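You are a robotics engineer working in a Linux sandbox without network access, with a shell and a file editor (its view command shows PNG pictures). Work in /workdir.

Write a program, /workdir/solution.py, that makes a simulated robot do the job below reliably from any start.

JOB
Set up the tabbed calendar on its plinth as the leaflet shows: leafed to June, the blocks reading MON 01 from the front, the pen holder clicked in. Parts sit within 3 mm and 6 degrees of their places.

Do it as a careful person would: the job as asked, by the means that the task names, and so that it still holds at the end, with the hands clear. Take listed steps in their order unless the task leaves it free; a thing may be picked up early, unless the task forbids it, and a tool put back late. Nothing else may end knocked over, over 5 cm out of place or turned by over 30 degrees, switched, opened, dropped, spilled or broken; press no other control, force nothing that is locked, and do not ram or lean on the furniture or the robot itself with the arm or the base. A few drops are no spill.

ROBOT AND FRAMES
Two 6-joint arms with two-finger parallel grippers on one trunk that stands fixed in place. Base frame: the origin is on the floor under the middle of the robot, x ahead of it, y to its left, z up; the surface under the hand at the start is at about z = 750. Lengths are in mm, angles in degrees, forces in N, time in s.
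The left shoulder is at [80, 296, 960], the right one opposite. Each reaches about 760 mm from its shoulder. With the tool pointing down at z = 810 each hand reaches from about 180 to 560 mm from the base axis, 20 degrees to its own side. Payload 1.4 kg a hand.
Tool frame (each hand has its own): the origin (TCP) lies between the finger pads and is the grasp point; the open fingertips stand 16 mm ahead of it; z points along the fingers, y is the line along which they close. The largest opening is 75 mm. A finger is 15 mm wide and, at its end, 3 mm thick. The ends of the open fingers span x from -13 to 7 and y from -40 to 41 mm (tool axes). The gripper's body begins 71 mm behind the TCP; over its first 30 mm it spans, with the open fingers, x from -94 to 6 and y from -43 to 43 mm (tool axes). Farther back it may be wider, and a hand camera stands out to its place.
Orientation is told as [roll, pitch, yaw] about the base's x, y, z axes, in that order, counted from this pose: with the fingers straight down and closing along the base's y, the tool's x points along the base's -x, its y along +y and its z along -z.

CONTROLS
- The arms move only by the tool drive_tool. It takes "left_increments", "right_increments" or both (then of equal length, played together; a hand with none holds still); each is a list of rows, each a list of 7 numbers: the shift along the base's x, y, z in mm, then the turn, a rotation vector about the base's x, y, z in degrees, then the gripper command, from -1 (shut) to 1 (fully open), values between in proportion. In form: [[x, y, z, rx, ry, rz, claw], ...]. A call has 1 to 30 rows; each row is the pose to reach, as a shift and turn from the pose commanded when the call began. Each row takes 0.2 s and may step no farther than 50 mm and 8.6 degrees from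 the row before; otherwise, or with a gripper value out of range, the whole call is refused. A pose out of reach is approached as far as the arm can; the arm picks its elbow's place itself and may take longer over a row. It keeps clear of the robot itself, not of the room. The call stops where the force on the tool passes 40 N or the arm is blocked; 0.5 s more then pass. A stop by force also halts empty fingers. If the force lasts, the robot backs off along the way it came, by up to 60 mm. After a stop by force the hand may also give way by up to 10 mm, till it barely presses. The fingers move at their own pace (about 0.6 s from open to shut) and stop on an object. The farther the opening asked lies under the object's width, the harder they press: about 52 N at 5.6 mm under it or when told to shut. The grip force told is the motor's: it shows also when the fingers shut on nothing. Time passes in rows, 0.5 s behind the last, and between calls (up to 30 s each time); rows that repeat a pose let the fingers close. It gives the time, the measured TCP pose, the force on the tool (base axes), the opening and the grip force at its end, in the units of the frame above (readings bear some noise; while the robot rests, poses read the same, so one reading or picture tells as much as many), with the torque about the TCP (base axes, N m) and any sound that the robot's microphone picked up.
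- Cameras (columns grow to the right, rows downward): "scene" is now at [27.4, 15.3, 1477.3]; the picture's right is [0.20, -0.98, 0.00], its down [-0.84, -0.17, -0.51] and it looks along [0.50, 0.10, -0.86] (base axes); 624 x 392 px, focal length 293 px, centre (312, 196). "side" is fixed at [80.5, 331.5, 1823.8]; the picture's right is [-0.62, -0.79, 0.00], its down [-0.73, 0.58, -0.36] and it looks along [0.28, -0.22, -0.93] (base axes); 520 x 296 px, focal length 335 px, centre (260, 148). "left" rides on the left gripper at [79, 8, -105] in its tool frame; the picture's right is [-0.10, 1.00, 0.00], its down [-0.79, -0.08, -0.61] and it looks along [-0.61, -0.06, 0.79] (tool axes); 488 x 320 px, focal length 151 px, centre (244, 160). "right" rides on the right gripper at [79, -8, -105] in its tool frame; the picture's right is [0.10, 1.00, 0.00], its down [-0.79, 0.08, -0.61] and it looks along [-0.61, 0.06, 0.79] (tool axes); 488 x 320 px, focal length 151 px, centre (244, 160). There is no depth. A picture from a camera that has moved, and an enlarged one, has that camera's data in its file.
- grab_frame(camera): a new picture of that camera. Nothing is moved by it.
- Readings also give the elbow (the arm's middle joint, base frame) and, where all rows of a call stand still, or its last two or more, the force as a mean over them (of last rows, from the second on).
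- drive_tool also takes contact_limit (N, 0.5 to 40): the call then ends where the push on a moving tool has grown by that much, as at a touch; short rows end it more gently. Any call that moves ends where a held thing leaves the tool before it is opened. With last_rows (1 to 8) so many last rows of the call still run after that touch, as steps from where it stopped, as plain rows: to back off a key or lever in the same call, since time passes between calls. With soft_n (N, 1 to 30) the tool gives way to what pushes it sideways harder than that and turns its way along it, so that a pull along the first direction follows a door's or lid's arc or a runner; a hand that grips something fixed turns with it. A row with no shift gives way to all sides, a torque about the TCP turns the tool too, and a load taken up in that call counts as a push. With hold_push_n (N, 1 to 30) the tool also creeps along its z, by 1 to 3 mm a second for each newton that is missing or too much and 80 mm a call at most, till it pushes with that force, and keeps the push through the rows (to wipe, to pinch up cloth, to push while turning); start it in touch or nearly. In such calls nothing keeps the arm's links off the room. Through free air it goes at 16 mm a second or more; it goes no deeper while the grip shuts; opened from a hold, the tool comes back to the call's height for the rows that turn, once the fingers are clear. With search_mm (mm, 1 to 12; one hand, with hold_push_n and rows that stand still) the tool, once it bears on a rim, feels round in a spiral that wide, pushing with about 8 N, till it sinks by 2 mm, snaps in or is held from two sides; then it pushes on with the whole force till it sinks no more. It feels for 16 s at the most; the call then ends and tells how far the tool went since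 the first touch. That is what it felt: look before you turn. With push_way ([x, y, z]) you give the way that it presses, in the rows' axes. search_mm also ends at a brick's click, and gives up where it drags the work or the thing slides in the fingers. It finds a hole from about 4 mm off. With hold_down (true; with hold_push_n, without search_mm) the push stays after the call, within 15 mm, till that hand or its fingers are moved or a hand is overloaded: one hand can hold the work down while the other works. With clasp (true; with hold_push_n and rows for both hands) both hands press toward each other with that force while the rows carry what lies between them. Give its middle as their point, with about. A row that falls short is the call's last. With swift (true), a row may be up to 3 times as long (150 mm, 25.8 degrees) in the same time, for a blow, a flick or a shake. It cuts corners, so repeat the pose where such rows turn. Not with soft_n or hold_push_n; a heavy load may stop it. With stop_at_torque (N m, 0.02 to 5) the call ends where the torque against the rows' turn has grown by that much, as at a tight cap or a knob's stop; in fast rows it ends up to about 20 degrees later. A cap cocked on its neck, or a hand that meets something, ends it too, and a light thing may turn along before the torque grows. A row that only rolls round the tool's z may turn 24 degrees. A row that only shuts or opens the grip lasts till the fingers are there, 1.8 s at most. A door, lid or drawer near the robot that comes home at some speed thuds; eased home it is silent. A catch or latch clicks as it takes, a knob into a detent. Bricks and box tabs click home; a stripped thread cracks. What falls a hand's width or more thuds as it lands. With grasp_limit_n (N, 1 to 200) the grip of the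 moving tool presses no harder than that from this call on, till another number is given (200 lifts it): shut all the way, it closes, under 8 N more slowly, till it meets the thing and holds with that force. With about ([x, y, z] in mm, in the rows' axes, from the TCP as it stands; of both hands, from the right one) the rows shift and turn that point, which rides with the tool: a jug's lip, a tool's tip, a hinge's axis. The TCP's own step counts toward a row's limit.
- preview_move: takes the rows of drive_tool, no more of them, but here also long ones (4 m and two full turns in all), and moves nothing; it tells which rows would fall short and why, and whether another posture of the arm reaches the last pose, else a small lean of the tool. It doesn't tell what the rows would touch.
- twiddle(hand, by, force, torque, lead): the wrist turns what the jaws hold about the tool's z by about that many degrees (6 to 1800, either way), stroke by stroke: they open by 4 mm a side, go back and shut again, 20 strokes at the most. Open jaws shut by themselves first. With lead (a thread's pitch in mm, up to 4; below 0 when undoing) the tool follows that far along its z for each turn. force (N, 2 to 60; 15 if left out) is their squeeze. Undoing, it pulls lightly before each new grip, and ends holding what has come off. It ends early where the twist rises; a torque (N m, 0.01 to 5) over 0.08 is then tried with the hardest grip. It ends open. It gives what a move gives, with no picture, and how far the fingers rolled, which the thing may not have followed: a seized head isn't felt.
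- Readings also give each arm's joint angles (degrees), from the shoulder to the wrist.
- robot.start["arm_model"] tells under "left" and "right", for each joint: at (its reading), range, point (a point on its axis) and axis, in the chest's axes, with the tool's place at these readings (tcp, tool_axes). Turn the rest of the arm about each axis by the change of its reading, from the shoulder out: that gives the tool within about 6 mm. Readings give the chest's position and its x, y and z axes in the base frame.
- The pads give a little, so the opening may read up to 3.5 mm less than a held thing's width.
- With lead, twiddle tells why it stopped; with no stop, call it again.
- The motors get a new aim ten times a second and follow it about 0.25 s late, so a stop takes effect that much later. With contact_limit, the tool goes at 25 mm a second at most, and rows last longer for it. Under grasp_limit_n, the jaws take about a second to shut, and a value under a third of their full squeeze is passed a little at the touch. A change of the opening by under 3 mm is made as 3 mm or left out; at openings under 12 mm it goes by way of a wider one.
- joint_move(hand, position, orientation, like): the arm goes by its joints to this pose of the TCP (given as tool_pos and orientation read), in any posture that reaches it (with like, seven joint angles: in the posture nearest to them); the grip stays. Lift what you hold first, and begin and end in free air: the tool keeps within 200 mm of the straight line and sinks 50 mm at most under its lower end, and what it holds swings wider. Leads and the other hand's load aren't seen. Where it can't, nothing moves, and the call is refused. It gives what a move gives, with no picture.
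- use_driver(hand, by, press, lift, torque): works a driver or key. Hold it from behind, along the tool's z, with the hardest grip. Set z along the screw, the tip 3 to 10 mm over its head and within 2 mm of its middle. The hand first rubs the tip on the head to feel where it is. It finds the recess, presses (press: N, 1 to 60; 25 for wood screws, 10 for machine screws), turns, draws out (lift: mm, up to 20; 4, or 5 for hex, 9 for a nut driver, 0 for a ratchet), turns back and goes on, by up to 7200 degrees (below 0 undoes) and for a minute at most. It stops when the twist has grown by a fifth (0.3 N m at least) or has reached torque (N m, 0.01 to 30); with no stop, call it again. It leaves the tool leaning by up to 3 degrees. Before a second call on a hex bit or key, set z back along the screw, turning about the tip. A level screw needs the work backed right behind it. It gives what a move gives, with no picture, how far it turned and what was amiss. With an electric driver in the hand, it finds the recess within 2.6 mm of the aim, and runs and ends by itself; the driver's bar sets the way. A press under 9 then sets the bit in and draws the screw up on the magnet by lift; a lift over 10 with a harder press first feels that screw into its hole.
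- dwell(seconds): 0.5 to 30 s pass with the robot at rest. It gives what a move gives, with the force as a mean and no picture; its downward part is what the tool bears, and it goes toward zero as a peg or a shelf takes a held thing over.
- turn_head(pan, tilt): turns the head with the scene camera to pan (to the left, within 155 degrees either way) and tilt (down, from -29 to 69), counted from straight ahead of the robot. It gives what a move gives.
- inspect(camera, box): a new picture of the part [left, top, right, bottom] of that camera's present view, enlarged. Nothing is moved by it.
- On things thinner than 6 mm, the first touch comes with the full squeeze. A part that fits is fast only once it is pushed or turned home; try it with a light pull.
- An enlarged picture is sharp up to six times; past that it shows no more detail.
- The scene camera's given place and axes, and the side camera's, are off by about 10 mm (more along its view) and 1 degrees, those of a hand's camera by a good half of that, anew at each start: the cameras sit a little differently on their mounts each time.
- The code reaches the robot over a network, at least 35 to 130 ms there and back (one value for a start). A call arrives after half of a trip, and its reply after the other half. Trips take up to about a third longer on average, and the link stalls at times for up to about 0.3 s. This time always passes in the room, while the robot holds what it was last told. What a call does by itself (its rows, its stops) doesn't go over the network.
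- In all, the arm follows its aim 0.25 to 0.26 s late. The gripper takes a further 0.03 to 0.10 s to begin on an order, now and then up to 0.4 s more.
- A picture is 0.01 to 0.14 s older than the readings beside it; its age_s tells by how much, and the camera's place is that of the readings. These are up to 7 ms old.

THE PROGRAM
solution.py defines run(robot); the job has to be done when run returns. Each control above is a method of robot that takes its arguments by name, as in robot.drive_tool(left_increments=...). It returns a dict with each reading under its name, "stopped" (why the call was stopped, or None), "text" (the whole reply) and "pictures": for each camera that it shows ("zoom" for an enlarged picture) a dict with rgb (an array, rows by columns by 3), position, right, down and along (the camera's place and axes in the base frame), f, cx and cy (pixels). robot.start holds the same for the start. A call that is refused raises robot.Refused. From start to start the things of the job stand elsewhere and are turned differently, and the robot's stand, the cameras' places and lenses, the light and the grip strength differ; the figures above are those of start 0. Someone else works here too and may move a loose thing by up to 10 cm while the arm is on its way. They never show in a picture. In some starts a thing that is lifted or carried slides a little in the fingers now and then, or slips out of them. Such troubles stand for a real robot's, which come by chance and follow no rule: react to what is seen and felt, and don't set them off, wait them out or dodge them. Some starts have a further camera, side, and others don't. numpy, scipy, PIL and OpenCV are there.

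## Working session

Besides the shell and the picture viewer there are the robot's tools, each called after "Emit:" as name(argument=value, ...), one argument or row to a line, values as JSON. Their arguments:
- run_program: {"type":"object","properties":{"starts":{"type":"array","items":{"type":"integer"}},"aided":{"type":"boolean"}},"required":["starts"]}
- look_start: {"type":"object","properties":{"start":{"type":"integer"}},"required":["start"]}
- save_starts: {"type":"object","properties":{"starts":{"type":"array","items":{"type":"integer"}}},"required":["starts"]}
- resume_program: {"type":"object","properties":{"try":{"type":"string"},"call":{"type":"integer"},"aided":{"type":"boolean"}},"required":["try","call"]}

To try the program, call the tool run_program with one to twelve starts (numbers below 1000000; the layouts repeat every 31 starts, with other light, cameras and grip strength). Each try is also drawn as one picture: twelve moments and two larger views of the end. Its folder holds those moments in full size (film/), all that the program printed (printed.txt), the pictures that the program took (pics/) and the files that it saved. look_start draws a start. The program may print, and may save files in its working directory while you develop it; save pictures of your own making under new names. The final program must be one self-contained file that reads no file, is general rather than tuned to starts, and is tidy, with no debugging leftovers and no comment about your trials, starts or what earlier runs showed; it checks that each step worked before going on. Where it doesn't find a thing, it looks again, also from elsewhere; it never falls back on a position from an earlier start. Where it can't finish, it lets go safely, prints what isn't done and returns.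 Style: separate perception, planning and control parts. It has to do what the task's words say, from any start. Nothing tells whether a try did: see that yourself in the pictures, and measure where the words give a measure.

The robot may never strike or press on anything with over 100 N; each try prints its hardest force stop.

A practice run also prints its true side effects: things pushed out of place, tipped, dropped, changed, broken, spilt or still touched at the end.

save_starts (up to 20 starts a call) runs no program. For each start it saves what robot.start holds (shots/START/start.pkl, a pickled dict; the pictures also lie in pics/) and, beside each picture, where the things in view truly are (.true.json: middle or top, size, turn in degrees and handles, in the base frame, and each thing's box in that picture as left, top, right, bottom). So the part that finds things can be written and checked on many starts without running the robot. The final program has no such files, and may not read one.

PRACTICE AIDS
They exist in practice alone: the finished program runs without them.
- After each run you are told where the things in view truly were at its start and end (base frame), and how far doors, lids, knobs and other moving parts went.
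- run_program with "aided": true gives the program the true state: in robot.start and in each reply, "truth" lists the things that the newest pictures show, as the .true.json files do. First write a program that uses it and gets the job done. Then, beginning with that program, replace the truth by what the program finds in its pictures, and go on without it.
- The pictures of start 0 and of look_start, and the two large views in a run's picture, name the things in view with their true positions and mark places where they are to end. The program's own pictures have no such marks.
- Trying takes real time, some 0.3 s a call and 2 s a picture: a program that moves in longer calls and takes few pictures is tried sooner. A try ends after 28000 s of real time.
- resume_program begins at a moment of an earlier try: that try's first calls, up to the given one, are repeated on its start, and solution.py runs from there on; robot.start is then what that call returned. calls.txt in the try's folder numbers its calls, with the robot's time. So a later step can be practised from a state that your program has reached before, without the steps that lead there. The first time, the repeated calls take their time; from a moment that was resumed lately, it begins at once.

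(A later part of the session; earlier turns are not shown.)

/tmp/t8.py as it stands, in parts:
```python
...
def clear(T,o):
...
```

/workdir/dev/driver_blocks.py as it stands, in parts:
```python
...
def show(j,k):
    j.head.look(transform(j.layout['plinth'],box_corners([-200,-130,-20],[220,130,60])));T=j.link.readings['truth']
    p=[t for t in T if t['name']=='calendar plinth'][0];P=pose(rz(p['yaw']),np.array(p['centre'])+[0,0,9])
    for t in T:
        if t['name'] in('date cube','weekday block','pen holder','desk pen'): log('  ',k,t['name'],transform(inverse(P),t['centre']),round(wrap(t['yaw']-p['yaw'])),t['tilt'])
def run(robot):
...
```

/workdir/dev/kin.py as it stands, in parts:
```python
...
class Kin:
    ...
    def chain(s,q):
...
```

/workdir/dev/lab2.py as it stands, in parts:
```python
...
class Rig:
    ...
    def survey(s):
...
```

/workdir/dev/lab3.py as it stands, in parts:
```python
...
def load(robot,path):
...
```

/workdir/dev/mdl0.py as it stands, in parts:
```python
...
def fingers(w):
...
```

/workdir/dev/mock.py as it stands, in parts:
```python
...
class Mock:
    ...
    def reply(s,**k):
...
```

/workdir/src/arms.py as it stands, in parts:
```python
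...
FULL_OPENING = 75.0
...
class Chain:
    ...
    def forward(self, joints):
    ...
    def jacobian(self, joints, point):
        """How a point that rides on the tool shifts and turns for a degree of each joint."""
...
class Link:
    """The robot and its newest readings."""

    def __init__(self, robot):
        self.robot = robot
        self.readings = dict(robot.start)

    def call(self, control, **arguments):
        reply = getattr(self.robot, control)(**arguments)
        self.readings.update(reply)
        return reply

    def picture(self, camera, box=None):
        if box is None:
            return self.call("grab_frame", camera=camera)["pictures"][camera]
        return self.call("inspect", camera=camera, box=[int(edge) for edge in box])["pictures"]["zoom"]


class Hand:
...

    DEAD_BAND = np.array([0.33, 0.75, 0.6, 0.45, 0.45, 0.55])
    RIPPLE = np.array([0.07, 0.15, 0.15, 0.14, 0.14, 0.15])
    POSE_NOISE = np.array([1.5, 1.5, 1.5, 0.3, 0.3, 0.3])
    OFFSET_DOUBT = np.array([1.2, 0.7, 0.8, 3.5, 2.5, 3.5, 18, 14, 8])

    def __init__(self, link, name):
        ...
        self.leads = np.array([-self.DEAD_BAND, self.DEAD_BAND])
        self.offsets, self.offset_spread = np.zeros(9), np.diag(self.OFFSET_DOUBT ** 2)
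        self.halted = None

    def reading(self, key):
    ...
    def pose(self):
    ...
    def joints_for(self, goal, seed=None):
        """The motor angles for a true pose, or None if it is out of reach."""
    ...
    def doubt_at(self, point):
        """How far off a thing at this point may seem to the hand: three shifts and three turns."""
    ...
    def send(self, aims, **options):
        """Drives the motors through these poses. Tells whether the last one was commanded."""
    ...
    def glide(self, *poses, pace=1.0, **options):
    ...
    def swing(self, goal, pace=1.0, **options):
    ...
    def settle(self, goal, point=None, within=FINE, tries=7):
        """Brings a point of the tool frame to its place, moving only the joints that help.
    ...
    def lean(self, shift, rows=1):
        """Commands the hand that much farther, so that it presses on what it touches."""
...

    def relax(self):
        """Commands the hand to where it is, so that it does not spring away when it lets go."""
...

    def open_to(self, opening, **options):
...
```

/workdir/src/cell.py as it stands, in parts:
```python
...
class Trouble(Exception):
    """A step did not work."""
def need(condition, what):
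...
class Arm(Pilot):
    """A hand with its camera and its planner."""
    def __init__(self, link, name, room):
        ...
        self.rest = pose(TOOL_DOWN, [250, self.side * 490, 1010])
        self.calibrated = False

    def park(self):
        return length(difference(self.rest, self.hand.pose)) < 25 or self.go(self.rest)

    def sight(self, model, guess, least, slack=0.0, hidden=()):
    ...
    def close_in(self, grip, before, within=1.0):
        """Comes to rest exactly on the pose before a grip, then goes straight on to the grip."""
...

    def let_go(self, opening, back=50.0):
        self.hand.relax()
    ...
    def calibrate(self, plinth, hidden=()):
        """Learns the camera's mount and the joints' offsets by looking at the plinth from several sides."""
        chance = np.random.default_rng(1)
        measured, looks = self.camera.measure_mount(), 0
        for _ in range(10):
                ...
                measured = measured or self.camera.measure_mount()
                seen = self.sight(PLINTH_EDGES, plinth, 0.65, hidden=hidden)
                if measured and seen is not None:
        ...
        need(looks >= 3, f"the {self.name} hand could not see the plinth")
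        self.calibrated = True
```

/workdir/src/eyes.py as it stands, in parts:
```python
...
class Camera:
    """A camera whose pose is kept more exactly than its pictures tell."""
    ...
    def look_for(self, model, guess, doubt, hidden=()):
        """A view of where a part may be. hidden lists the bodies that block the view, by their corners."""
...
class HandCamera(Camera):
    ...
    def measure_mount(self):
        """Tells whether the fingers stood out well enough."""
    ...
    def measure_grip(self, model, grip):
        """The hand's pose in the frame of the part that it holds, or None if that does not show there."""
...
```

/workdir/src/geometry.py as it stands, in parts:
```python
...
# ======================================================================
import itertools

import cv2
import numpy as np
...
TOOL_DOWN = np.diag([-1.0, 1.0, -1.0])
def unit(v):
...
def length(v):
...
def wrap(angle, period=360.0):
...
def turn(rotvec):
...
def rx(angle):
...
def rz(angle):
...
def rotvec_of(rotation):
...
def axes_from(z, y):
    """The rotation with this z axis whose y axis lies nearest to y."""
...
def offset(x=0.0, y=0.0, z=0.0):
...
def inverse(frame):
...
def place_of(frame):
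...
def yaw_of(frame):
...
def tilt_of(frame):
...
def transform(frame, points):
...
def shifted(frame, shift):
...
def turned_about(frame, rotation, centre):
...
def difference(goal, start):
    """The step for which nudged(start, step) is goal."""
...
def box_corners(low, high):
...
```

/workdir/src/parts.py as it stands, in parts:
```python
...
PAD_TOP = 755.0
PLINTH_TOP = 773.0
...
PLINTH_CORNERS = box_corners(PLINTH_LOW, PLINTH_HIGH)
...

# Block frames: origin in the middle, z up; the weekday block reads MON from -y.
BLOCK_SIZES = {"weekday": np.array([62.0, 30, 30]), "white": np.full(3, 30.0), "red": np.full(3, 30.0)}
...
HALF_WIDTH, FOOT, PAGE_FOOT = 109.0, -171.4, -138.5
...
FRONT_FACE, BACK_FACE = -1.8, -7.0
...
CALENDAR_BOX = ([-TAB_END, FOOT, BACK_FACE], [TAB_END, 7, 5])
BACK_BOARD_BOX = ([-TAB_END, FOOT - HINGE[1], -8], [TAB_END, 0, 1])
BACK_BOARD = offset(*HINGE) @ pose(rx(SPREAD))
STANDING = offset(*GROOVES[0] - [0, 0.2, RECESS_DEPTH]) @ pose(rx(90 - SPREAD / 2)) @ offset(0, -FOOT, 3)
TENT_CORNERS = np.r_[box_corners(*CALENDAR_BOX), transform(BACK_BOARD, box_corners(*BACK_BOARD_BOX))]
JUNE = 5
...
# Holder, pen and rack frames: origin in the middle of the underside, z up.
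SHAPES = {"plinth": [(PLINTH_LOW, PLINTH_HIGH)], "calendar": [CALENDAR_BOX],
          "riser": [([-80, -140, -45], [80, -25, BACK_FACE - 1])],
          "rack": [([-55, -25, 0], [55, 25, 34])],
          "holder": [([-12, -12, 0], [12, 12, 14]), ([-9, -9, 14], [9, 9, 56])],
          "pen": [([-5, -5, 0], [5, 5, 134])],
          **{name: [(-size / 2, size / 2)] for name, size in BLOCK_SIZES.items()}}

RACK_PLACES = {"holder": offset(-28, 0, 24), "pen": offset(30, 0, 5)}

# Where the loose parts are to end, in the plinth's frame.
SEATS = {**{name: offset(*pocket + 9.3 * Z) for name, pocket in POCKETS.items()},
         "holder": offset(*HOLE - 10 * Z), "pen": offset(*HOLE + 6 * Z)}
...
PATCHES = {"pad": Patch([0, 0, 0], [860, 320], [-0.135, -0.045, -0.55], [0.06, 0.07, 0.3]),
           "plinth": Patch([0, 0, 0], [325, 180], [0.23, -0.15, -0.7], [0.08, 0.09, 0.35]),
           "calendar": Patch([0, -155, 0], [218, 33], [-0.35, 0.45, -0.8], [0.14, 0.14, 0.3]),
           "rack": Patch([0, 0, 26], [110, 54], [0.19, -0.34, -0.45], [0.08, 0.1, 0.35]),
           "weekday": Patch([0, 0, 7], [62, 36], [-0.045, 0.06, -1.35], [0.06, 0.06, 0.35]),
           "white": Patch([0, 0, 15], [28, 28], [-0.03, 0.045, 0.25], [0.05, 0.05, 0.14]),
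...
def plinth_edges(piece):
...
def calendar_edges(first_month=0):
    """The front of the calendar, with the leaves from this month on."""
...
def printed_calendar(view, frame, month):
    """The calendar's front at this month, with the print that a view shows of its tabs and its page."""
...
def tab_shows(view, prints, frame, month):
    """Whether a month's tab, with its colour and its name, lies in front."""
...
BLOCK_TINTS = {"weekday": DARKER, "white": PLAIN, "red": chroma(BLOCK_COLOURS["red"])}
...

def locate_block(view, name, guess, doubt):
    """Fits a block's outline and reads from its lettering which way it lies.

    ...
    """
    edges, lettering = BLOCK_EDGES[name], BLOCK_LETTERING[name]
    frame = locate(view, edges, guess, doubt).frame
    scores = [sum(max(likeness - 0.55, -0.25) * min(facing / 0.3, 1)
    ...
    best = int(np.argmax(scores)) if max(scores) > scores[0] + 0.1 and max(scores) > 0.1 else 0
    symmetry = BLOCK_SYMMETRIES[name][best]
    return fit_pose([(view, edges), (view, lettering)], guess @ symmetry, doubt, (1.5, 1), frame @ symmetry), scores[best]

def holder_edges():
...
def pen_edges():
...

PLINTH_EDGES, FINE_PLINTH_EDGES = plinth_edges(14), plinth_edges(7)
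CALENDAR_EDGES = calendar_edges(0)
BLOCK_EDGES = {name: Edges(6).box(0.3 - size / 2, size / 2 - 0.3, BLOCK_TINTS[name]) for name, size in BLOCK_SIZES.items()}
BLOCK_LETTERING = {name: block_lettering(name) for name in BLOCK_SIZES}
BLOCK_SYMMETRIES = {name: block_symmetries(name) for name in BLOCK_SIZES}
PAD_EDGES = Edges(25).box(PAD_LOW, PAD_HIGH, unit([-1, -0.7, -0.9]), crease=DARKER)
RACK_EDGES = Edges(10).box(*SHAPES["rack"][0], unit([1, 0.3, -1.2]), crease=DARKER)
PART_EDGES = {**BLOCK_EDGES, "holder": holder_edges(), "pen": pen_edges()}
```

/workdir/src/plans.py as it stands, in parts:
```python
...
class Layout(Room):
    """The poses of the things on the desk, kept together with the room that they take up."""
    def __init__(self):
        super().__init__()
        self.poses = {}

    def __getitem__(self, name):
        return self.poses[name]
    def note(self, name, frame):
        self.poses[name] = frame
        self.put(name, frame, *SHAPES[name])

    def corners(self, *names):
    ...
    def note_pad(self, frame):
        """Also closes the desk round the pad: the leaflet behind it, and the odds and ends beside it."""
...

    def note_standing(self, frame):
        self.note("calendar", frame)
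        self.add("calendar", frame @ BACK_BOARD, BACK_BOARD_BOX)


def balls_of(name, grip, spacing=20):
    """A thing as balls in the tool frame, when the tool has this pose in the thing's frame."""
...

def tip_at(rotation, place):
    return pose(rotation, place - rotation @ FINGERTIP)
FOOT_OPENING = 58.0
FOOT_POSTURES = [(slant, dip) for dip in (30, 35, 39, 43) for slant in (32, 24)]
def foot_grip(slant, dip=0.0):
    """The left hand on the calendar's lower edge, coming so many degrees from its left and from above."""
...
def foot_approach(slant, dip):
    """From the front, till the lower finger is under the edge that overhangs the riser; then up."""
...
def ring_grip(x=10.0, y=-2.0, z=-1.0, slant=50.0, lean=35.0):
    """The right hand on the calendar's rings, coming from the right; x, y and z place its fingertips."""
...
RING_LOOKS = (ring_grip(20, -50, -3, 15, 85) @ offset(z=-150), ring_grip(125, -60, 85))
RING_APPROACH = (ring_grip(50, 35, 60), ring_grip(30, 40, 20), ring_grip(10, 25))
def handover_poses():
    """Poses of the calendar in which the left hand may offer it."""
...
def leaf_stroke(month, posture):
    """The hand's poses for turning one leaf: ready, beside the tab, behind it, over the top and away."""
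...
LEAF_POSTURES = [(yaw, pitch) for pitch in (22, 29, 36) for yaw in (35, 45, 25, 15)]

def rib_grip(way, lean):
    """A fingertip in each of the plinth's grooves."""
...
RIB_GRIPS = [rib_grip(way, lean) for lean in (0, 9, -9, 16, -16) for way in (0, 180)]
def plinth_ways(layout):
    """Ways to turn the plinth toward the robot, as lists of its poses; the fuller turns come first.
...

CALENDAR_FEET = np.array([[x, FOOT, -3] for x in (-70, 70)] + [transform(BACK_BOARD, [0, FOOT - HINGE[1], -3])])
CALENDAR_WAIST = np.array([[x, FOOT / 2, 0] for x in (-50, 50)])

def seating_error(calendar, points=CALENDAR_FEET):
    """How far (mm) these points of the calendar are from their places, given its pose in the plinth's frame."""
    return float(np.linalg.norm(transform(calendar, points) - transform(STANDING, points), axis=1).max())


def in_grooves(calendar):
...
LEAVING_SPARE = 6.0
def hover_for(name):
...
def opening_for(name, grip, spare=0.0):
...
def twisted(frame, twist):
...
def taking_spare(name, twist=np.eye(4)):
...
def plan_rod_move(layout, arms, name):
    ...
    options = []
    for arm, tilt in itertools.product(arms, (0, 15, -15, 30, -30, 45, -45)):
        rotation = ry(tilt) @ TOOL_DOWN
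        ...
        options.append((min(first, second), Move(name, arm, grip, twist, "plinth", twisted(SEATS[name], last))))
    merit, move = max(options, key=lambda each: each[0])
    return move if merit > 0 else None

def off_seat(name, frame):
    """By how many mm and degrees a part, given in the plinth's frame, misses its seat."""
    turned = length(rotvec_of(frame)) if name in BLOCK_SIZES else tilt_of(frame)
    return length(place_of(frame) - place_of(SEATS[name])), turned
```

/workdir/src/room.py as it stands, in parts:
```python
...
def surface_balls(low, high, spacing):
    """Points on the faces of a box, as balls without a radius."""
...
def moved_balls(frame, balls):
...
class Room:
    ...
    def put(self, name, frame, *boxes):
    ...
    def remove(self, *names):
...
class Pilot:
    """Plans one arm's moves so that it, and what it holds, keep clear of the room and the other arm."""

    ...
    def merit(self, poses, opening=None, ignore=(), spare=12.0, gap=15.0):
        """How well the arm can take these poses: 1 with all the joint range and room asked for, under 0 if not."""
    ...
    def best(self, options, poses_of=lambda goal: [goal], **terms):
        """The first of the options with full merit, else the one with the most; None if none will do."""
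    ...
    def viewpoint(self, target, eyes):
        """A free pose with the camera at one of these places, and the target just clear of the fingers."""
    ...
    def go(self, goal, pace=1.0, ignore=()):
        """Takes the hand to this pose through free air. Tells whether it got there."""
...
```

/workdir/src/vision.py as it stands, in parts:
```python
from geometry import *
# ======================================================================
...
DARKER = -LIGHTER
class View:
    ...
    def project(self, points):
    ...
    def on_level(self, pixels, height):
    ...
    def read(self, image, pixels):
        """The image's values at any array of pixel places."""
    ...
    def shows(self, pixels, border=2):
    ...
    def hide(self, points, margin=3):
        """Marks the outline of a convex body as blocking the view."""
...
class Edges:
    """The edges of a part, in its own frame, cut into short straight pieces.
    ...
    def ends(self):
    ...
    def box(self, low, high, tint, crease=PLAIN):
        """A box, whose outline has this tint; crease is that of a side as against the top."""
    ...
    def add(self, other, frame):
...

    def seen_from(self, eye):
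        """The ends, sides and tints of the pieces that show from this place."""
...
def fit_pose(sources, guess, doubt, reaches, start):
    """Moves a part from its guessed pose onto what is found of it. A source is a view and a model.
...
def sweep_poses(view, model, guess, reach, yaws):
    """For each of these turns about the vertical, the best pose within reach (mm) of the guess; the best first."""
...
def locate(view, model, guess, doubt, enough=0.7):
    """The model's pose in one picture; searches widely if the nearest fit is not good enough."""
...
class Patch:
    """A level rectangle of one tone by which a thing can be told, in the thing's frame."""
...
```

```bash
cd /workdir && cp -r src /tmp/src_before_survey && cat > src/survey.py <<'E'
from cell import *
# ======================================================================
# Perception: finding the things on the desk
# ======================================================================
HEAD_TURNS = ((4, 56), (22, 52), (-14, 52))
DESK_REGION = box_corners([-490, -215, 0], [520, 235, 0])
STANDING_HEIGHTS = {"plinth": PLINTH_TOP, "calendar": 795.0, "rack": PAD_TOP, **dict.fromkeys(BLOCK_SIZES, PAD_TOP + 15)}


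def desk_white(view):
    """The colour of the bare desk, which is the lightest large thing in view."""
    points = Patch.GRID[::2, ::2] + PAD_TOP * Z
    colours = view.colours(points)[view.shows(view.project(points))]
    low, high = np.percentile(colours.sum(1), (80, 96))
    return np.median(colours[(colours.sum(1) >= low) & (colours.sum(1) <= high)], 0)


def pad_white(view, pad):
    """The same colour, reckoned from that of the pad; None if too little of the pad shows."""
    points = transform(pad, [[x, y, 0] for x in range(-410, 420, 20) for y in range(-140, 150, 20)])
    logs = np.log(view.colours(points)[view.shows(view.project(points))] + 1)
    if len(logs) < 20:
        return None
    commonest = logs[(cdist(logs, logs) < 0.15).sum(1).argmax()]
    red, blue, brightness = PATCHES["pad"].tone
    return np.exp(commonest - [red, 0, blue] + (red + blue) / 3 - brightness)


class Survey:
    """Keeps the layout up to date from what the cameras show."""

    def __init__(self, head, layout):
        self.head, self.layout = head, layout
        self.front, self.tabs, self.month = None, None, 0

    # ---- the desk as a whole ----

    def level_head(self, seen, height):
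        """Corrects the head's pose from a thing that lies level at this height. Gives that thing's pose."""
        eye = place_of(self.head.pose)
        tilt = turned_about(np.eye(4), turn(np.degrees(np.cross(seen[:3, 2], Z))), eye)
        sight = place_of(tilt @ seen) - eye
        correction = shifted(tilt, sight * ((height - eye[2]) / sight[2] - 1))
        self.head.pose = correction @ self.head.pose
        return correction @ seen

    def find_pad(self):
        """Turns the head to the desk pad and levels the head's pose on it. Tells whether it was found."""
        for pan, tilt in HEAD_TURNS:
            view = self.head.turn(pan, tilt)
            for spot in PATCHES["pad"].spots(view, PAD_TOP, desk_white(view), 2):
                spot = spot if spot[0, 1] > 0 else spot @ pose(rz(180))
                for guess in sweep_poses(view, PAD_EDGES, spot, 50, range(-12, 13, 3))[:3]:
                    fit = locate(view, PAD_EDGES, guess, (15, 15, 15, 1.2, 1.2, 1.5), 0.55)
                    pad = self.head.sight(PAD_EDGES, fit.frame, (5, 5, 5, 1, 1, 1), 0.45) if fit.support > 0.5 else None
                    if pad is not None:
                        self.layout.note_pad(self.level_head(pad, PAD_TOP))
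                        return True
        return False

    def blockers(self, name, camera, point=None):
        """The corners of the things that may hide one at this point, or anywhere on the desk, from a camera."""
        bases = {self.layout.bases.get(name), "riser" if name == "calendar" else None}
        others = {"calendar", "riser", "rack", *SEATS} - {name} - bases
        eye = place_of(camera.pose)
        return [corners for corners in self.layout.corners(*others) if point is None or name in ("plinth", "rack")
                or length(corners.mean(0) - eye) < length(point - eye)]

    def view_of(self, camera, name, model, guess, doubt):
        return camera.look_for(model, guess, doubt, self.blockers(name, camera, place_of(guess)))

    def spots(self, camera, name):
        """Poses near which a thing may be, going by its colour."""
        pad, patch = self.layout["pad"], PATCHES[name]
        view = camera.look(transform(pad, DESK_REGION), 0)
        for corners in self.blockers(name, camera) + self.layout.corners("leaflet"):
            view.hide(corners, 0)
        white = pad_white(view, pad)

        def on_desk(points):
            local = transform(inverse(pad), points)[..., :2]
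            return ((local > DESK_REGION[0, :2] + 25) & (local < DESK_REGION[-1, :2] - 25)).all(-1)

        for spot in () if white is None else patch.spots(view, STANDING_HEIGHTS[name], white, 4, on_desk):
            if name in BLOCK_SIZES:
                spot = spot @ offset(*-patch.middle)
                raised = pose(spot, view.on_level(view.project(place_of(spot)), PLINTH_TOP + 13))
                spot = raised if self.layout.base_under(raised) == "plinth" else spot
            yield spot

    # ---- one thing near a guess ----

    def sight_large(self, camera, name, guess, rough):
        """The pose of the plinth, the lying calendar or the rack, or None. A rough guess is a spot of its colour."""
        doubt = camera.doubt_at(place_of(guess)) + [5, 5, 0, 0, 0, 3]
        guesses = [guess @ pose(rz(way)) @ offset(*-PATCHES[name].middle) for way in (0, 180)] if rough else [guess]
        for guess in sorted(guesses, key=lambda each: -each[:3, 0] @ self.layout["pad"][:3, 0]):
            view = self.view_of(camera, name, EDGES[name], guess, doubt + 6 * rough)
            guess = sweep_poses(view, EDGES[name], guess, 25, range(-12, 13, 3))[0] if rough else guess
            fit = locate(view, EDGES[name], guess, doubt, 0.55)
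            if fit.support > 0.5 and fit.count > 16:
                return fit.frame
        return None

    def sight_block(self, camera, name, guess, rough=False):
        """A block's pose, or None."""
        doubt = camera.doubt_at(place_of(guess)) + [2, 2, 0.3, 3, 3, 4]
        floor = PLINTH_TOP + 1.5 if self.layout.base_under(guess) == "plinth" else 0
        view = self.view_of(camera, name, EDGES[name], guess, doubt + 8 * rough)
        yaws = range(0, 180 if name == "weekday" else 90, 10)
        for guess in sweep_poses(view, EDGES[name], guess, 16, yaws)[:2] if rough else [guess]:
            fit, reading = locate_block(view, name, guess, doubt, floor)
            if fit.count > 12 and fit.support > (0.55 if reading > 0.2 else 0.7 + 0.1 * rough):
                return fit.frame
        return None

    def sight_rod(self, camera, name, base, frame):
        """The pose of the holder or the pen in the rack or on the plinth, which has this pose; or None."""
        guess = frame @ (RACK_PLACES if base == "rack" else SEATS)[name]
        doubt = (1, 1, 1, 2, 2, 0.1) if base == "rack" else (0.7, 0.7, 4, 2.5, 2.5, 0.1)
        model = EDGES[name].above(guess, guess[2, 3] + SUNK_LENGTHS[name, base])
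        return camera.sight(model, guess, doubt, 0.45)

    # ---- one thing, wherever it is ----

    def find(self, name, camera):
        """Looks for a thing where it was, then all over the desk. Tells whether it was found."""
        if name in RACK_PLACES:
            return self.find_rod(name, camera)
        sight = self.sight_block if name in BLOCK_SIZES else self.sight_large
        known = [(self.layout[name], False)] if name in self.layout.poses else []
        for guess, rough in itertools.chain(known, zip(self.spots(camera, name), itertools.repeat(True))):
            frame = sight(camera, name, guess, rough)
            if frame is not None:
                self.layout.note(name, frame)
                return True
        return False

    def find_rod(self, name, camera):
        for base in sorted(("rack", "plinth"), key=lambda each: each != self.layout.bases.get(name, "rack")):
            frame = self.sight_rod(camera, name, base, self.layout[base]) if self.find(base, camera) else None
            if frame is not None:
                self.layout.note(name, frame)
                return True
        return False

    def sight_part(self, camera, name):
        """A small part's pose as a hand sees it from near by, or None."""
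        if name in BLOCK_SIZES:
            return self.sight_block(camera, name, self.layout[name])
        base = self.layout.bases[name]
        guess = self.layout[base]
        frame = camera.sight(EDGES[base], guess, camera.doubt_at(place_of(guess)), 0.5, self.blockers(base, camera))
        return None if frame is None else self.sight_rod(camera, name, base, frame)

    def sight_plinth_past(self, camera, name, held, guess, doubt):
        """The plinth's pose as a hand sees it past the part that it holds in this pose, or None."""
        hidden = [transform(held, box_corners(*SHAPES[name][-1])), *self.blockers("plinth", camera)]
        return camera.sight(FINE_PLINTH_EDGES, guess, doubt, 0.5, hidden)

    # ---- the calendar ----

    def learn_print(self):
        """Takes down the print on the lying calendar, by which it is then known from any side."""
        view = self.head.look(transform(self.layout["calendar"], box_corners(*CALENDAR_BOX)), 12)
        frame = locate(view, EDGES["calendar"], self.layout["calendar"], (4, 4, 2, 1, 1, 2), 0.55).frame
        self.front = printed_calendar(view, frame, 0)
        self.tabs, self.month = self.front.prints[:12], 0

    def watch_calendar(self, camera, calendar):
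        """The pose of the carried calendar in the plinth's frame as a hand sees the two, or None."""
        plinth = self.layout["plinth"]
        view = camera.look(np.r_[transform(plinth, PLINTH_CORNERS), transform(calendar, TENT_CORNERS)], 14)
        front = locate(view, self.front, calendar, (8, 8, 8, 2, 2, 2), 0.6)
        view.hide(transform(front.frame, TENT_CORNERS))
        base = locate(view, EDGES["plinth"], plinth, camera.doubt_at(place_of(plinth)))
        return inverse(base.frame) @ front.frame if front.support > 0.5 and base.support > 0.55 else None

    def inspect_calendar(self):
        """Measures the standing calendar and its plinth, and reads the month off the first tab in front.

        Tells whether both were seen.
        """
        plinth, calendar = self.layout["plinth"], self.layout["calendar"]
        view = self.head.look(np.r_[transform(plinth, PLINTH_CORNERS), transform(calendar, TENT_CORNERS)], 10)
        model = calendar_edges(JUNE)
        model.prints = self.tabs[JUNE:]
        front = locate(view, model, calendar, (6, 6, 2, 2, 2, 3)).frame
        in_front = [month for month in range(12) if tab_shows(view, self.tabs, front, month)]
        if len(in_front) <= 3:
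            return False
        if in_front[0] != self.month:
            self.month, self.front = in_front[0], printed_calendar(view, front, in_front[0])
        for corners in [transform(front, TENT_CORNERS), *self.layout.corners(*SEATS)]:
            view.hide(corners)
        base = locate(view, EDGES["plinth"], plinth, (5, 5, 0.3, 0.1, 0.1, 2))
        if base.support > 0.5:
            self.layout.note("plinth", base.frame)
            self.layout.note("calendar", front)
        return base.support > 0.5
E
python3 - <<'E'
def sub(p,*pairs):
    s=open(p).read()
    for a,b in pairs:
        assert s.count(a)==1,(p,a,s.count(a));s=s.replace(a,b)
    open(p,'w').write(s)
sub('/workdir/src/vision.py',('''    def seen_from(self, eye):''','''    def above(self, frame, height):
        """The pieces that lie above this height when the part has this pose."""
        edges = Edges(self.piece)
        edges.table = self.table[transform(frame, self.ends.mean(1))[:, 2] > height]
        return edges

    def seen_from(self, eye):'''))
sub('/workdir/src/parts.py',('''def locate_block(view, name, guess, doubt):
    """Fits a block's outline and reads''','''def locate_block(view, name, guess, doubt, floor):
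    """Fits a block's outline above the height floor, and reads'''),
('edges, lettering = BLOCK_EDGES[name], BLOCK_LETTERING[name]\n    frame = locate(view, edges, guess, doubt).frame',
 'lettering = BLOCK_LETTERING[name]\n    frame = locate(view, EDGES[name].above(guess, floor), guess, doubt).frame'),
('''    symmetry = BLOCK_SYMMETRIES[name][best]
    return fit_pose([(view, edges), (view, lettering)], guess @ symmetry, doubt, (1.5, 1), frame @ symmetry), scores[best]''',
'''    guess, frame = (each @ BLOCK_SYMMETRIES[name][best] for each in (guess, frame))
    sources = [(view, EDGES[name].above(guess, floor)), (view, lettering)]
    return fit_pose(sources, guess, doubt, (1.5, 1), frame), scores[best]'''),
('''PLINTH_EDGES, FINE_PLINTH_EDGES = plinth_edges(14), plinth_edges(7)
CALENDAR_EDGES = calendar_edges(0)
BLOCK_EDGES = {name: Edges(6).box(0.3 - size / 2, size / 2 - 0.3, BLOCK_TINTS[name]) for name, size in BLOCK_SIZES.items()}
''','''EDGES = {"plinth": plinth_edges(14), "calendar": calendar_edges(0), "holder": holder_edges(), "pen": pen_edges(),
         "rack": Edges(10).box(*SHAPES["rack"][0], unit([1, 0.3, -1.2]), crease=DARKER),
         **{name: Edges(6).box(0.3 - size / 2, size / 2 - 0.3, BLOCK_TINTS[name]) for name, size in BLOCK_SIZES.items()}}
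FINE_PLINTH_EDGES = plinth_edges(7)
'''),
('''RACK_EDGES = Edges(10).box(*SHAPES["rack"][0], unit([1, 0.3, -1.2]), crease=DARKER)
PART_EDGES = {**BLOCK_EDGES, "holder": holder_edges(), "pen": pen_edges()}
''',''),
('''"pen": offset(30, 0, 5)}
''','''"pen": offset(30, 0, 5)}
SUNK_LENGTHS = {("holder", "rack"): 10, ("holder", "plinth"): 10, ("pen", "rack"): 36, ("pen", "plinth"): 50}
'''))
sub('/workdir/src/arms.py',('''        self.readings = dict(robot.start)
''','''        self.readings, self.sounds = dict(robot.start), ""
'''),('''        self.readings.update(reply)
''','''        self.readings.update(reply)
        self.sounds += str(reply.get("heard", ""))
'''),('"""The robot and its newest readings."""','"""The robot, its newest readings, and all that it has heard."""'),
('''    POSE_NOISE =''','''    STIFFNESS = np.array([80.0, 80, 80, 10, 10, 10])
    POSE_NOISE ='''),
('''        self.offsets, self.offset_spread = np.zeros(9), np.diag(self.OFFSET_DOUBT ** 2)
        self.halted = None
''','''        self.forget_offsets()
        self.halted = None

    def forget_offsets(self):
        self.offsets, self.offset_spread = np.zeros(9), np.diag(self.OFFSET_DOUBT ** 2)
'''),
('''    def relax(self):''','''    def press(self, goal, force):
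        """Commands each joint past a pose by as much as it gives under this force (N) on the TCP."""
        joints = self.joints_for(goal, self.joints)
        slope = self.chain.jacobian(joints, place_of(self.chain.forward(joints)))[:3]
        give = np.degrees(np.degrees(slope.T @ force) / 1000 / self.STIFFNESS)
        give += self.leads.mean(0) + np.clip(give / 0.2, -1, 1) * self.DEAD_BAND
        return self.send([self.chain.forward(joints + give)] * 2)

    def relax(self):'''))
sub('/workdir/src/plans.py',('''        self.poses = {}

''','''        self.poses, self.bases = {}, {}

'''),('''        self.poses[name] = frame
        self.put(name, frame, *SHAPES[name])
''','''        """Notes a thing's pose; what stands on it moves along."""
        riders = {each: frame @ inverse(self[name]) @ self[each] for each, base in self.bases.items() if base == name}
        self.poses[name] = frame
        self.put(name, frame, *SHAPES[name])
        if name in SEATS:
            self.bases[name] = self.base_under(frame)
        elif name == "calendar" and tilt_of(frame) > 45:
            self.bases[name] = "plinth"
            self.add(name, frame @ BACK_BOARD, BACK_BOARD_BOX)
        elif name == "calendar":
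            self.bases[name] = "pad"
            self.put("riser", frame, *SHAPES["riser"])
        for each, moved in riders.items():
            self.note(each, moved)

    def note_taken(self, name):
        self.remove(name)
        self.bases.pop(name, None)

    def base_under(self, frame):
        for base in {"plinth", "rack"} & self.poses.keys():
            if (np.abs(place_of(inverse(self[base]) @ frame)) < SHAPES[base][0][1] - 5)[:2].all():
                return base
        return "pad"

    def on_plinth(self, name):
        """A thing's pose in the plinth's frame."""
        return inverse(self["plinth"]) @ self[name]
'''),('''
    def note_standing(self, frame):
        self.note("calendar", frame)
        self.add("calendar", frame @ BACK_BOARD, BACK_BOARD_BOX)
''',''),
('''def rib_grip(way, lean):''','''def nudge_touches(way):
    """Poses of the shut fingers, in the standing calendar's frame, that touch it for a push along way."""
    spot = transform(STANDING, [-way[0] * HALF_WIDTH, -122, -1] if way[0] else [0, -150, FRONT_FACE])
    for pitch, yaw, side in itertools.product((25, 35, 45, 55), (0, 15, -15, 30, -30), [-way[0]] if way[0] else (1, -1)):
        sine, cosine = np.sin(np.radians(pitch)), np.cos(np.radians(pitch))
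        rotation = axes_from(cosine * rz(yaw) @ way - sine * Z, side * Z)
        yield inverse(STANDING) @ tip_at(rotation, spot - 3 * sine * way)


def nudge_stroke(touch, way, shift):
    """The hand's poses, in the plinth's axes turned along with the calendar: ready, before the touch, and pushing."""
    along = STANDING[:3, :3].T @ np.array([way, Z]).T
    return [shifted(touch, along @ step) for step in ((-55, 40), (-8, 0), (shift, 0))]


def rib_grip(way, lean):'''),
('''CALENDAR_FEET =''','''def plan_plinth_turn(layout, arms):
    """The arm, its grip and the plinth's poses on the way, or None."""
    def suits(arm, grip, frames):
        return arm.merit([frame @ grip for frame in frames], FULL_OPENING, ("plinth",), spare=3, gap=5) >= 1

    start = layout["plinth"]
    holds = [(arm, grip) for grip in RIB_GRIPS for arm in arms if suits(arm, grip, [start, shifted(start, 25 * Z)])]
    return next(((arm, grip, way) for way in plinth_ways(layout) for arm, grip in holds if suits(arm, grip, way[::-1])), None)


# Leafing draws the calendar to the left and to the front, so it is set down a little to the right and behind.
SETTING = offset(1.8, 0.8) @ STANDING
CALENDAR_FEET ='''),
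('''def seating_error(calendar, points=CALENDAR_FEET):
    """How far (mm) these points of the calendar are from their places, given its pose in the plinth's frame."""
    return float(np.linalg.norm(transform(calendar, points) - transform(STANDING, points), axis=1).max())
''','''def setting_error(calendar, points):
    """How far (mm) these points of the calendar are from where it is to be set, given its pose in the plinth's frame."""
    return float(np.linalg.norm(transform(calendar, points) - transform(SETTING, points), axis=1).max())


def calendar_miss(calendar):
    """The shift that takes the calendar's middle to its place, given its pose in the plinth's frame."""
    return (transform(STANDING, CALENDAR_WAIST) - transform(calendar, CALENDAR_WAIST)).mean(0) * [1, 1, 0]
'''),
('''    for arm, tilt in itertools.product(arms, (0, 15, -15, 30, -30, 45, -45)):''','''    for tilt, arm in itertools.product((-15, 0, -22, -30, -37, -45, 15, 30, 45), arms):'''),
('merit, move = max(options, key=lambda each: each[0])','merit, move = max(options, key=lambda each: min(each[0], 0.55))'))
sub('/workdir/src/cell.py',('''        self.calibrated = False
''','''        self.calibrated, self.width = False, 0.0
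'''),('''        return length(difference(self.rest, self.hand.pose)) < 25 or self.go(self.rest)
''','''        """Takes the hand out of the head's view; what it carries keeps its attitude."""
        if len(self.load):
            places = itertools.product((400, 340, 460), self.side * np.array([420, 340, 260]), (1020, 980))
            return self.go(self.best(pose(self.hand.pose, place) for place in places), pace=0.6)
        return self.parked or self.go(self.rest)

    @property
    def parked(self):
        return length(difference(self.rest, self.hand.pose)) < 25
'''),('''    def let_go(self''','''    def carry(self, balls):
        self.load, self.width = balls, self.hand.opening

    @property
    def carries(self):
        """Whether what the hand took is still between its fingers."""
        return len(self.load) > 0 and self.holds(self.width)

    def back_off(self):
        """Frees a hand that carries nothing from whatever it touches."""
        hand = self.hand
        if not self.carries and not self.parked:
            self.let_go(hand.opening + 14 if hand.claw == -1 and hand.opening > 1.5 else hand.opening)
        self.load = self.load if self.carries else self.load[:0]

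    def put_down(self, spots):
        """Lets go of the load just over the spot where it can be brought lowest."""
        for height, spot in itertools.product(range(10, 260, 10), spots):
            goal = pose(self.hand.pose, spot + height * Z)
            if self.merit([goal], spare=1, gap=1) > 0 and self.go(goal, pace=0.5):
                return self.let_go(self.hand.opening + 25)

    def let_go(self'''),
('''        measured, looks = self.camera.measure_mount(), 0''','''        self.hand.forget_offsets()
        measured, looks = self.camera.measure_mount(), 0'''),
('self.sight(PLINTH_EDGES, plinth, 0.65','self.sight(EDGES["plinth"], plinth, 0.65'))
E
cat > src/job.py <<'E'
from survey import *
# ======================================================================
# Control: the job, step by step
# ======================================================================
RIB_WIDTH, BOARDS_WIDTH, RINGS_WIDTH = 70.6, 4.0, 11.4
LOOKOUTS = [[330, 130, 260], [250, -60, 260], [0, -90, 300], [-280, -40, 280]]
TITLES = {"plinth": "plinth", "calendar": "calendar", "rack": "pen rack", "weekday": "weekday block",
          "white": "white cube", "red": "red cube", "holder": "pen holder", "pen": "desk pen"}


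class Job:
    def __init__(self, robot):
        self.link, self.layout = Link(robot), Layout()
        self.survey = Survey(Camera(self.link, "scene"), self.layout)
        self.left, self.right = self.arms = [Arm(self.link, name, self.layout) for name in ("left", "right")]
        self.left.other, self.right.other = self.right, self.left
        self.grip, self.move, self.clicked = None, None, False
        self.slack = {}

    # ---- looking round ----

    def park(self):
        for arm in self.arms:
            arm.park()

    def cameras(self):
        """The head; then the hands, as they hover over one part of the desk after another."""
        yield self.survey.head
        pad = self.layout["pad"]
        for eye in transform(pad, LOOKOUTS):
            target = np.r_[eye[:2] + 30 * pad[:2, 1], PAD_TOP]
            for arm in sorted(self.arms, key=lambda each: -each.side * eye[1]):
                if arm.calibrated and not arm.carries and arm.go(arm.viewpoint(target, [eye - back * X for back in (0, 40, 80)])):
                    yield arm.camera
                    arm.park()
                    break

    def find(self, name):
        need(any(self.survey.find(name, camera) for camera in self.cameras()), f"the {TITLES[name]} is nowhere to be seen")
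        return self.layout[name]

    def get_ready(self):
        """Finds the things, and calibrates both hands on the plinth."""
        need(self.survey.find_pad(), "the desk pad is nowhere to be seen")
        plinth = self.find("plinth")
        for name in ("calendar", "rack", "holder", "pen", *BLOCK_SIZES):
            self.survey.find(name, self.survey.head)
        for arm in self.arms:
            arm.calibrate(plinth, self.layout.corners("calendar"))
            arm.park()
        self.left.calibrated = self.right.calibrated = length(difference(self.find("plinth"), plinth)) < 3

    def is_ready(self):
        return all(arm.calibrated for arm in self.arms)

    # ---- the plinth ----

    def plinth_faces_front(self):
        return abs(wrap(yaw_of(self.find("plinth")) - yaw_of(self.layout["pad"]))) <= 8

    def turn_plinth(self):
        plan = plan_plinth_turn(self.layout, self.arms)
        need(plan is not None, "there is no room to turn the plinth")
        arm, grip, way = plan
        hand, plinth = arm.hand, self.layout["plinth"]
        hand.open_to(FULL_OPENING)
        homeward = unit((hand.chain.points[0] - place_of(plinth)) * [1, 1, 0])
        above = [shifted(plinth @ grip, 60 * Z + back * homeward) for back in (0, 20, 40, 60)]
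        need(arm.go(arm.best(above, spare=15)), "the plinth is out of reach")
        seen = arm.sight(EDGES["plinth"], plinth, 0.6, hidden=self.layout.corners("calendar"))
        need(seen is not None, "the plinth is not where it was")
        arm.close_in(shifted(seen @ grip, 2 * Z), shifted(seen @ grip, 12 * Z))
        hand.lean(-10 * Z, rows=3)
        for force in (10, 200):
            hand.open_to(0, grasp_limit_n=force)
        need(arm.holds(RIB_WIDTH), "the fingers missed the plinth's grooves")
        way = [frame @ grip for frame in way]
        for goals, pace in ((way[:1], 0.3), (way[1:2], 0.3), (way[2:3], 0.3), (way[3:-2], 0.7), (way[-2:-1], 0.4)):
            hand.glide(*goals, pace=pace)
            need(arm.holds(RIB_WIDTH), "the plinth slipped from the fingers")
            hand.settle(goals[-1], within=np.full(6, 2.5), tries=3)
        hand.glide(way[-1], pace=0.1, learn=False)
        hand.lean(-10 * Z, rows=3)
        arm.let_go(FULL_OPENING, 70)
        self.layout.note("plinth", way[-1] @ inverse(grip))

    # ---- step 1: the calendar into the grooves ----

    def measure_calendar(self):
        """The standing calendar's pose in the plinth's frame."""
        if not self.survey.inspect_calendar():
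            self.find("plinth")
            need(self.survey.inspect_calendar(), "the calendar is not to be seen on its plinth")
        return self.layout.on_plinth("calendar")

    def calendar_stands(self):
        return self.layout.bases.get("calendar") == "plinth" and in_grooves(self.measure_calendar())

    def stand_calendar(self):
        """Goes on from wherever the calendar is: on the desk, in a hand, or askew on the plinth."""
        if self.layout.bases.get("calendar") == "plinth":
            self.take_by_rings(self.layout["calendar"], RING_LOOKS[1:])
            self.right.hand.glide(shifted(self.right.hand.pose, 12 * Z), pace=0.2)
            return self.set_in_grooves(12)
        plinth = self.find("plinth")
        if not self.right.carries:
            if not self.left.carries:
                self.lift_calendar()
            self.hand_over()
        need(self.right.go(shifted(plinth @ SETTING @ self.grip, 45 * Z), pace=0.5), "there is no way to the plinth")
        self.set_in_grooves(25)

    def lift_calendar(self):
        """Takes the lying calendar by its lower edge."""
        arm, hand, lying = self.left, self.left.hand, self.find("calendar")
        self.park()
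        self.survey.learn_print()
        looks = [lying @ pose(rx(20) @ rz(yaw) @ TOOL_DOWN, [-30, -150, 150]) for yaw in (60, 90, 30)]
        need(arm.go(arm.best(looks)), "the calendar is out of reach")
        lying = arm.sight(self.survey.front, lying, 0.7, slack=10)
        need(lying is not None, "the calendar is not where it was")
        posture = arm.best(FOOT_POSTURES, lambda each: [lying @ at for at in foot_approach(*each)],
                           opening=FOOT_OPENING, ignore=("calendar", "riser", "desk"), spare=8, gap=9)
        need(posture is not None, "the calendar's lower edge is out of reach")
        ready, before, grip, *lift = foot_approach(*posture)
        hand.open_to(FOOT_OPENING)
        need(arm.go(lying @ ready), "the calendar is out of reach")
        lying = arm.sight(self.survey.front, lying, 0.45)
        need(lying is not None, "the calendar is not where it was")
        arm.close_in(lying @ grip, lying @ before, within=2)
        hand.open_to(0, grasp_limit_n=200)
        hand.glide(*[lying @ at for at in lift], pace=0.4)
        need(arm.holds(BOARDS_WIDTH), "the left hand missed the calendar")
        self.grip = foot_grip(posture[0])
        self.layout.note_taken("calendar")
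        arm.carry(balls_of("calendar", self.grip))

    def take_by_rings(self, calendar, looks):
        arm, hand = self.right, self.right.hand
        hand.open_to(50)
        for look, slack in zip(looks, (10, 4)):
            need(arm.go(calendar @ look), "the calendar's rings are out of reach")
            calendar = arm.sight(self.survey.front, calendar, 0.5, slack)
            need(calendar is not None, "the right hand can't see the calendar")
        hand.glide(*[calendar @ at for at in RING_APPROACH[:-1]], pace=0.6)
        arm.close_in(calendar @ ring_grip(), calendar @ RING_APPROACH[-1])
        grip = inverse(calendar) @ hand.pose
        hand.open_to(0, grasp_limit_n=200)
        need(arm.holds(RINGS_WIDTH), "the right hand missed the calendar's rings")
        self.grip = grip
        self.layout.note_taken("calendar")
        arm.carry(tent_balls(grip))

    def hand_over(self):
        """Passes the calendar to the right hand. Once its lower edge is let go, its back board swings out."""
        left, right = self.arms
        offers = (each for each in handover_poses() if right.merit(
            [each @ at for at in (*RING_LOOKS, *RING_APPROACH, ring_grip())], 50, ("other arm",), spare=8) >= 1)
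        offer = left.best(offers, lambda each: [each @ self.grip], spare=8)
        need(offer is not None and left.go(offer @ self.grip, pace=0.6), "there is no room to pass the calendar over")
        left.hand.settle(offer @ self.grip, within=np.full(6, 3.0), tries=2)
        need(left.carries, "the calendar slipped from the left hand")
        self.take_by_rings(left.hand.pose @ inverse(self.grip), RING_LOOKS)
        left.let_go(40, 70)
        left.park()

    def set_in_grooves(self, height):
        """Lowers the calendar from this height while the left hand watches it, and lets it go."""
        left, right = self.arms
        hand, plinth = right.hand, self.layout["plinth"]
        left.hand.open_to(0)
        eyes = transform(plinth, [[-240, -170, 190], [-260, -150, 220], [-200, -200, 220]])
        need(left.go(left.viewpoint(transform(plinth, [-30, 10, 45]), eyes)), "the left hand can't get a view")
        for _ in range(8):
            goal = shifted(plinth @ SETTING @ self.grip, height * Z)
            hand.glide(goal, pace=0.2)
            hand.settle(goal, transform(inverse(self.grip), [0, FOOT, -40]), (0.8, 0.8, 1.5, 0.8, 0.5, 0.5), tries=5)
            need(right.carries, "the calendar slipped from the right hand")
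            seen = self.survey.watch_calendar(left.camera, hand.pose @ inverse(self.grip))
            need(seen is not None, "the left hand can't see the calendar over the plinth")
            self.grip = inverse(plinth @ seen) @ hand.pose
            lowered = shifted(seen, -height * Z)
            if height == 3 and setting_error(lowered, CALENDAR_WAIST) < 1.6 and in_grooves(lowered):
                break
            height = 3 if height <= 12 and setting_error(lowered, CALENDAR_FEET) < 3 else 12
        hand.glide(shifted(plinth @ SETTING @ self.grip, -1.5 * Z), pace=0.08, learn=False)
        right.let_go(34)
        self.layout.note("calendar", plinth @ SETTING)

    # ---- step 2: leafing ----

    def shows_june(self):
        self.measure_calendar()
        return self.survey.month == JUNE

    def turn_leaf(self):
        """Lifts the front leaf by its tab and lets it fall behind; the right hand takes the tabs on the right."""
        month, calendar = self.survey.month, self.layout["calendar"]
        need(month < JUNE, "the calendar is leafed past June")
        arm = self.left if month % 2 else self.right
        posture = arm.best(LEAF_POSTURES, lambda each: [calendar @ at for at in leaf_stroke(month, each)],
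                           opening=0, ignore=("calendar",), spare=8, gap=9)
        need(posture is not None, "a tab is out of reach")
        ready, beside, behind, *over, away = leaf_stroke(month, posture)
        calendar = self.come_to_calendar(arm, ready)
        arm.close_in(calendar @ behind, calendar @ beside, within=1.5)
        arm.hand.glide(*[calendar @ at for at in over])
        arm.hand.glide(calendar @ away)

    def come_to_calendar(self, arm, ready):
        """Takes the shut fingers to this pose in the calendar's frame. Gives the calendar's pose as seen from there."""
        arm.hand.open_to(0)
        need(arm.go(self.layout["calendar"] @ ready), "there is no way to the calendar")
        calendar = arm.sight(self.survey.front, self.layout["calendar"], 0.45)
        need(calendar is not None, f"the {arm.name} hand can't see the calendar")
        return calendar

    def calendar_is_centred(self):
        calendar = self.measure_calendar()
        return in_grooves(calendar) and length(calendar_miss(calendar)) < 2.0

    def nudge_calendar(self):
        """Pushes the calendar toward its place with a fingertip. What a push falls short by is added to the next."""
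        calendar, miss = self.layout["calendar"], calendar_miss(self.layout.on_plinth("calendar"))
        way = max((X, -X, Y), key=lambda each: each @ miss)
        need(way @ miss > 0.8, "the calendar can't be pushed toward its place")
        shift = way @ miss + self.slack.get(tuple(way), -0.3)
        for arm in self.arms if way[0] > 0 else self.arms[::-1]:
            touch = arm.best(nudge_touches(way), lambda each: [calendar @ at for at in nudge_stroke(each, way, shift)],
                             opening=0, ignore=("calendar",), spare=10, gap=5)
            if touch is not None:
                break
        need(touch is not None, "the calendar's edge is out of reach")
        ready, before, pushing = nudge_stroke(touch, way, shift)
        calendar = self.come_to_calendar(arm, ready)
        need(arm.hand.glide(calendar @ before, pace=0.5), f"the {arm.name} hand was held up")
        arm.hand.settle(calendar @ before)
        arm.hand.glide(calendar @ pushing, pace=0.06, learn=False)
        arm.hand.glide(calendar @ before, calendar @ ready, pace=0.5)
        self.park()
        self.slack[tuple(way)] = shift - way @ miss + 0.8 * way @ calendar_miss(self.measure_calendar())

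    # ---- steps 3 to 5: the blocks, the holder and the pen ----

    def is_seated(self, name):
        self.find("plinth")
        if any(arm.carries for arm in self.arms):
            return False
        self.find(name)
        return sits_in_seat(name, self.layout.on_plinth(name)) and (name != "holder" or self.clicked)

    def seat(self, name):
        """Takes a small part, unless a hand has it already, and brings it to its seat or to a stop on the way."""
        if not any(arm.carries for arm in self.arms):
            self.move = (plan_block_move if name in BLOCK_SIZES else plan_rod_move)(self.layout, self.arms[::-1], name)
            need(self.move is not None, f"the {TITLES[name]} is out of reach")
            self.move.arm.other.park()
            if not self.take(self.move):
                return self.move.arm.back_off()
        move, hand = self.move, self.move.arm.hand
        goal = self.bring(move, {"holder": 12, "pen": 44}.get(name, 7))
        hand.glide(shifted(goal, -1 * Z), pace=0.06, learn=False)
        if name == "holder":
            self.press_home(hand, goal)
        else:
            hand.lean(-3 * Z)
        self.leave(move)

    def take(self, move):
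        """Picks a part up. Tells False, with the part's pose put right, if it lies otherwise than was thought."""
        arm, hand, name, grip = move.arm, move.arm.hand, move.name, move.grip
        guess, up = self.layout[name], hover_for(name) * Z
        hand.open_to(opening_for(name, grip, taking_spare(name, move.twist)))
        need(arm.go(shifted(twisted(guess, move.twist) @ grip, up)), f"there is no way to the {TITLES[name]}")
        seen = self.survey.sight_part(arm.camera, name)
        need(seen is not None, f"the {TITLES[name]} is not where it was")
        if name in RACK_PLACES:
            seen = pose(axes_from(seen[:3, 2], guess[:3, 1]), place_of(seen))
        if (np.abs(difference(seen, guess)) > [15, 15, 10, 15, 15, 15]).any():
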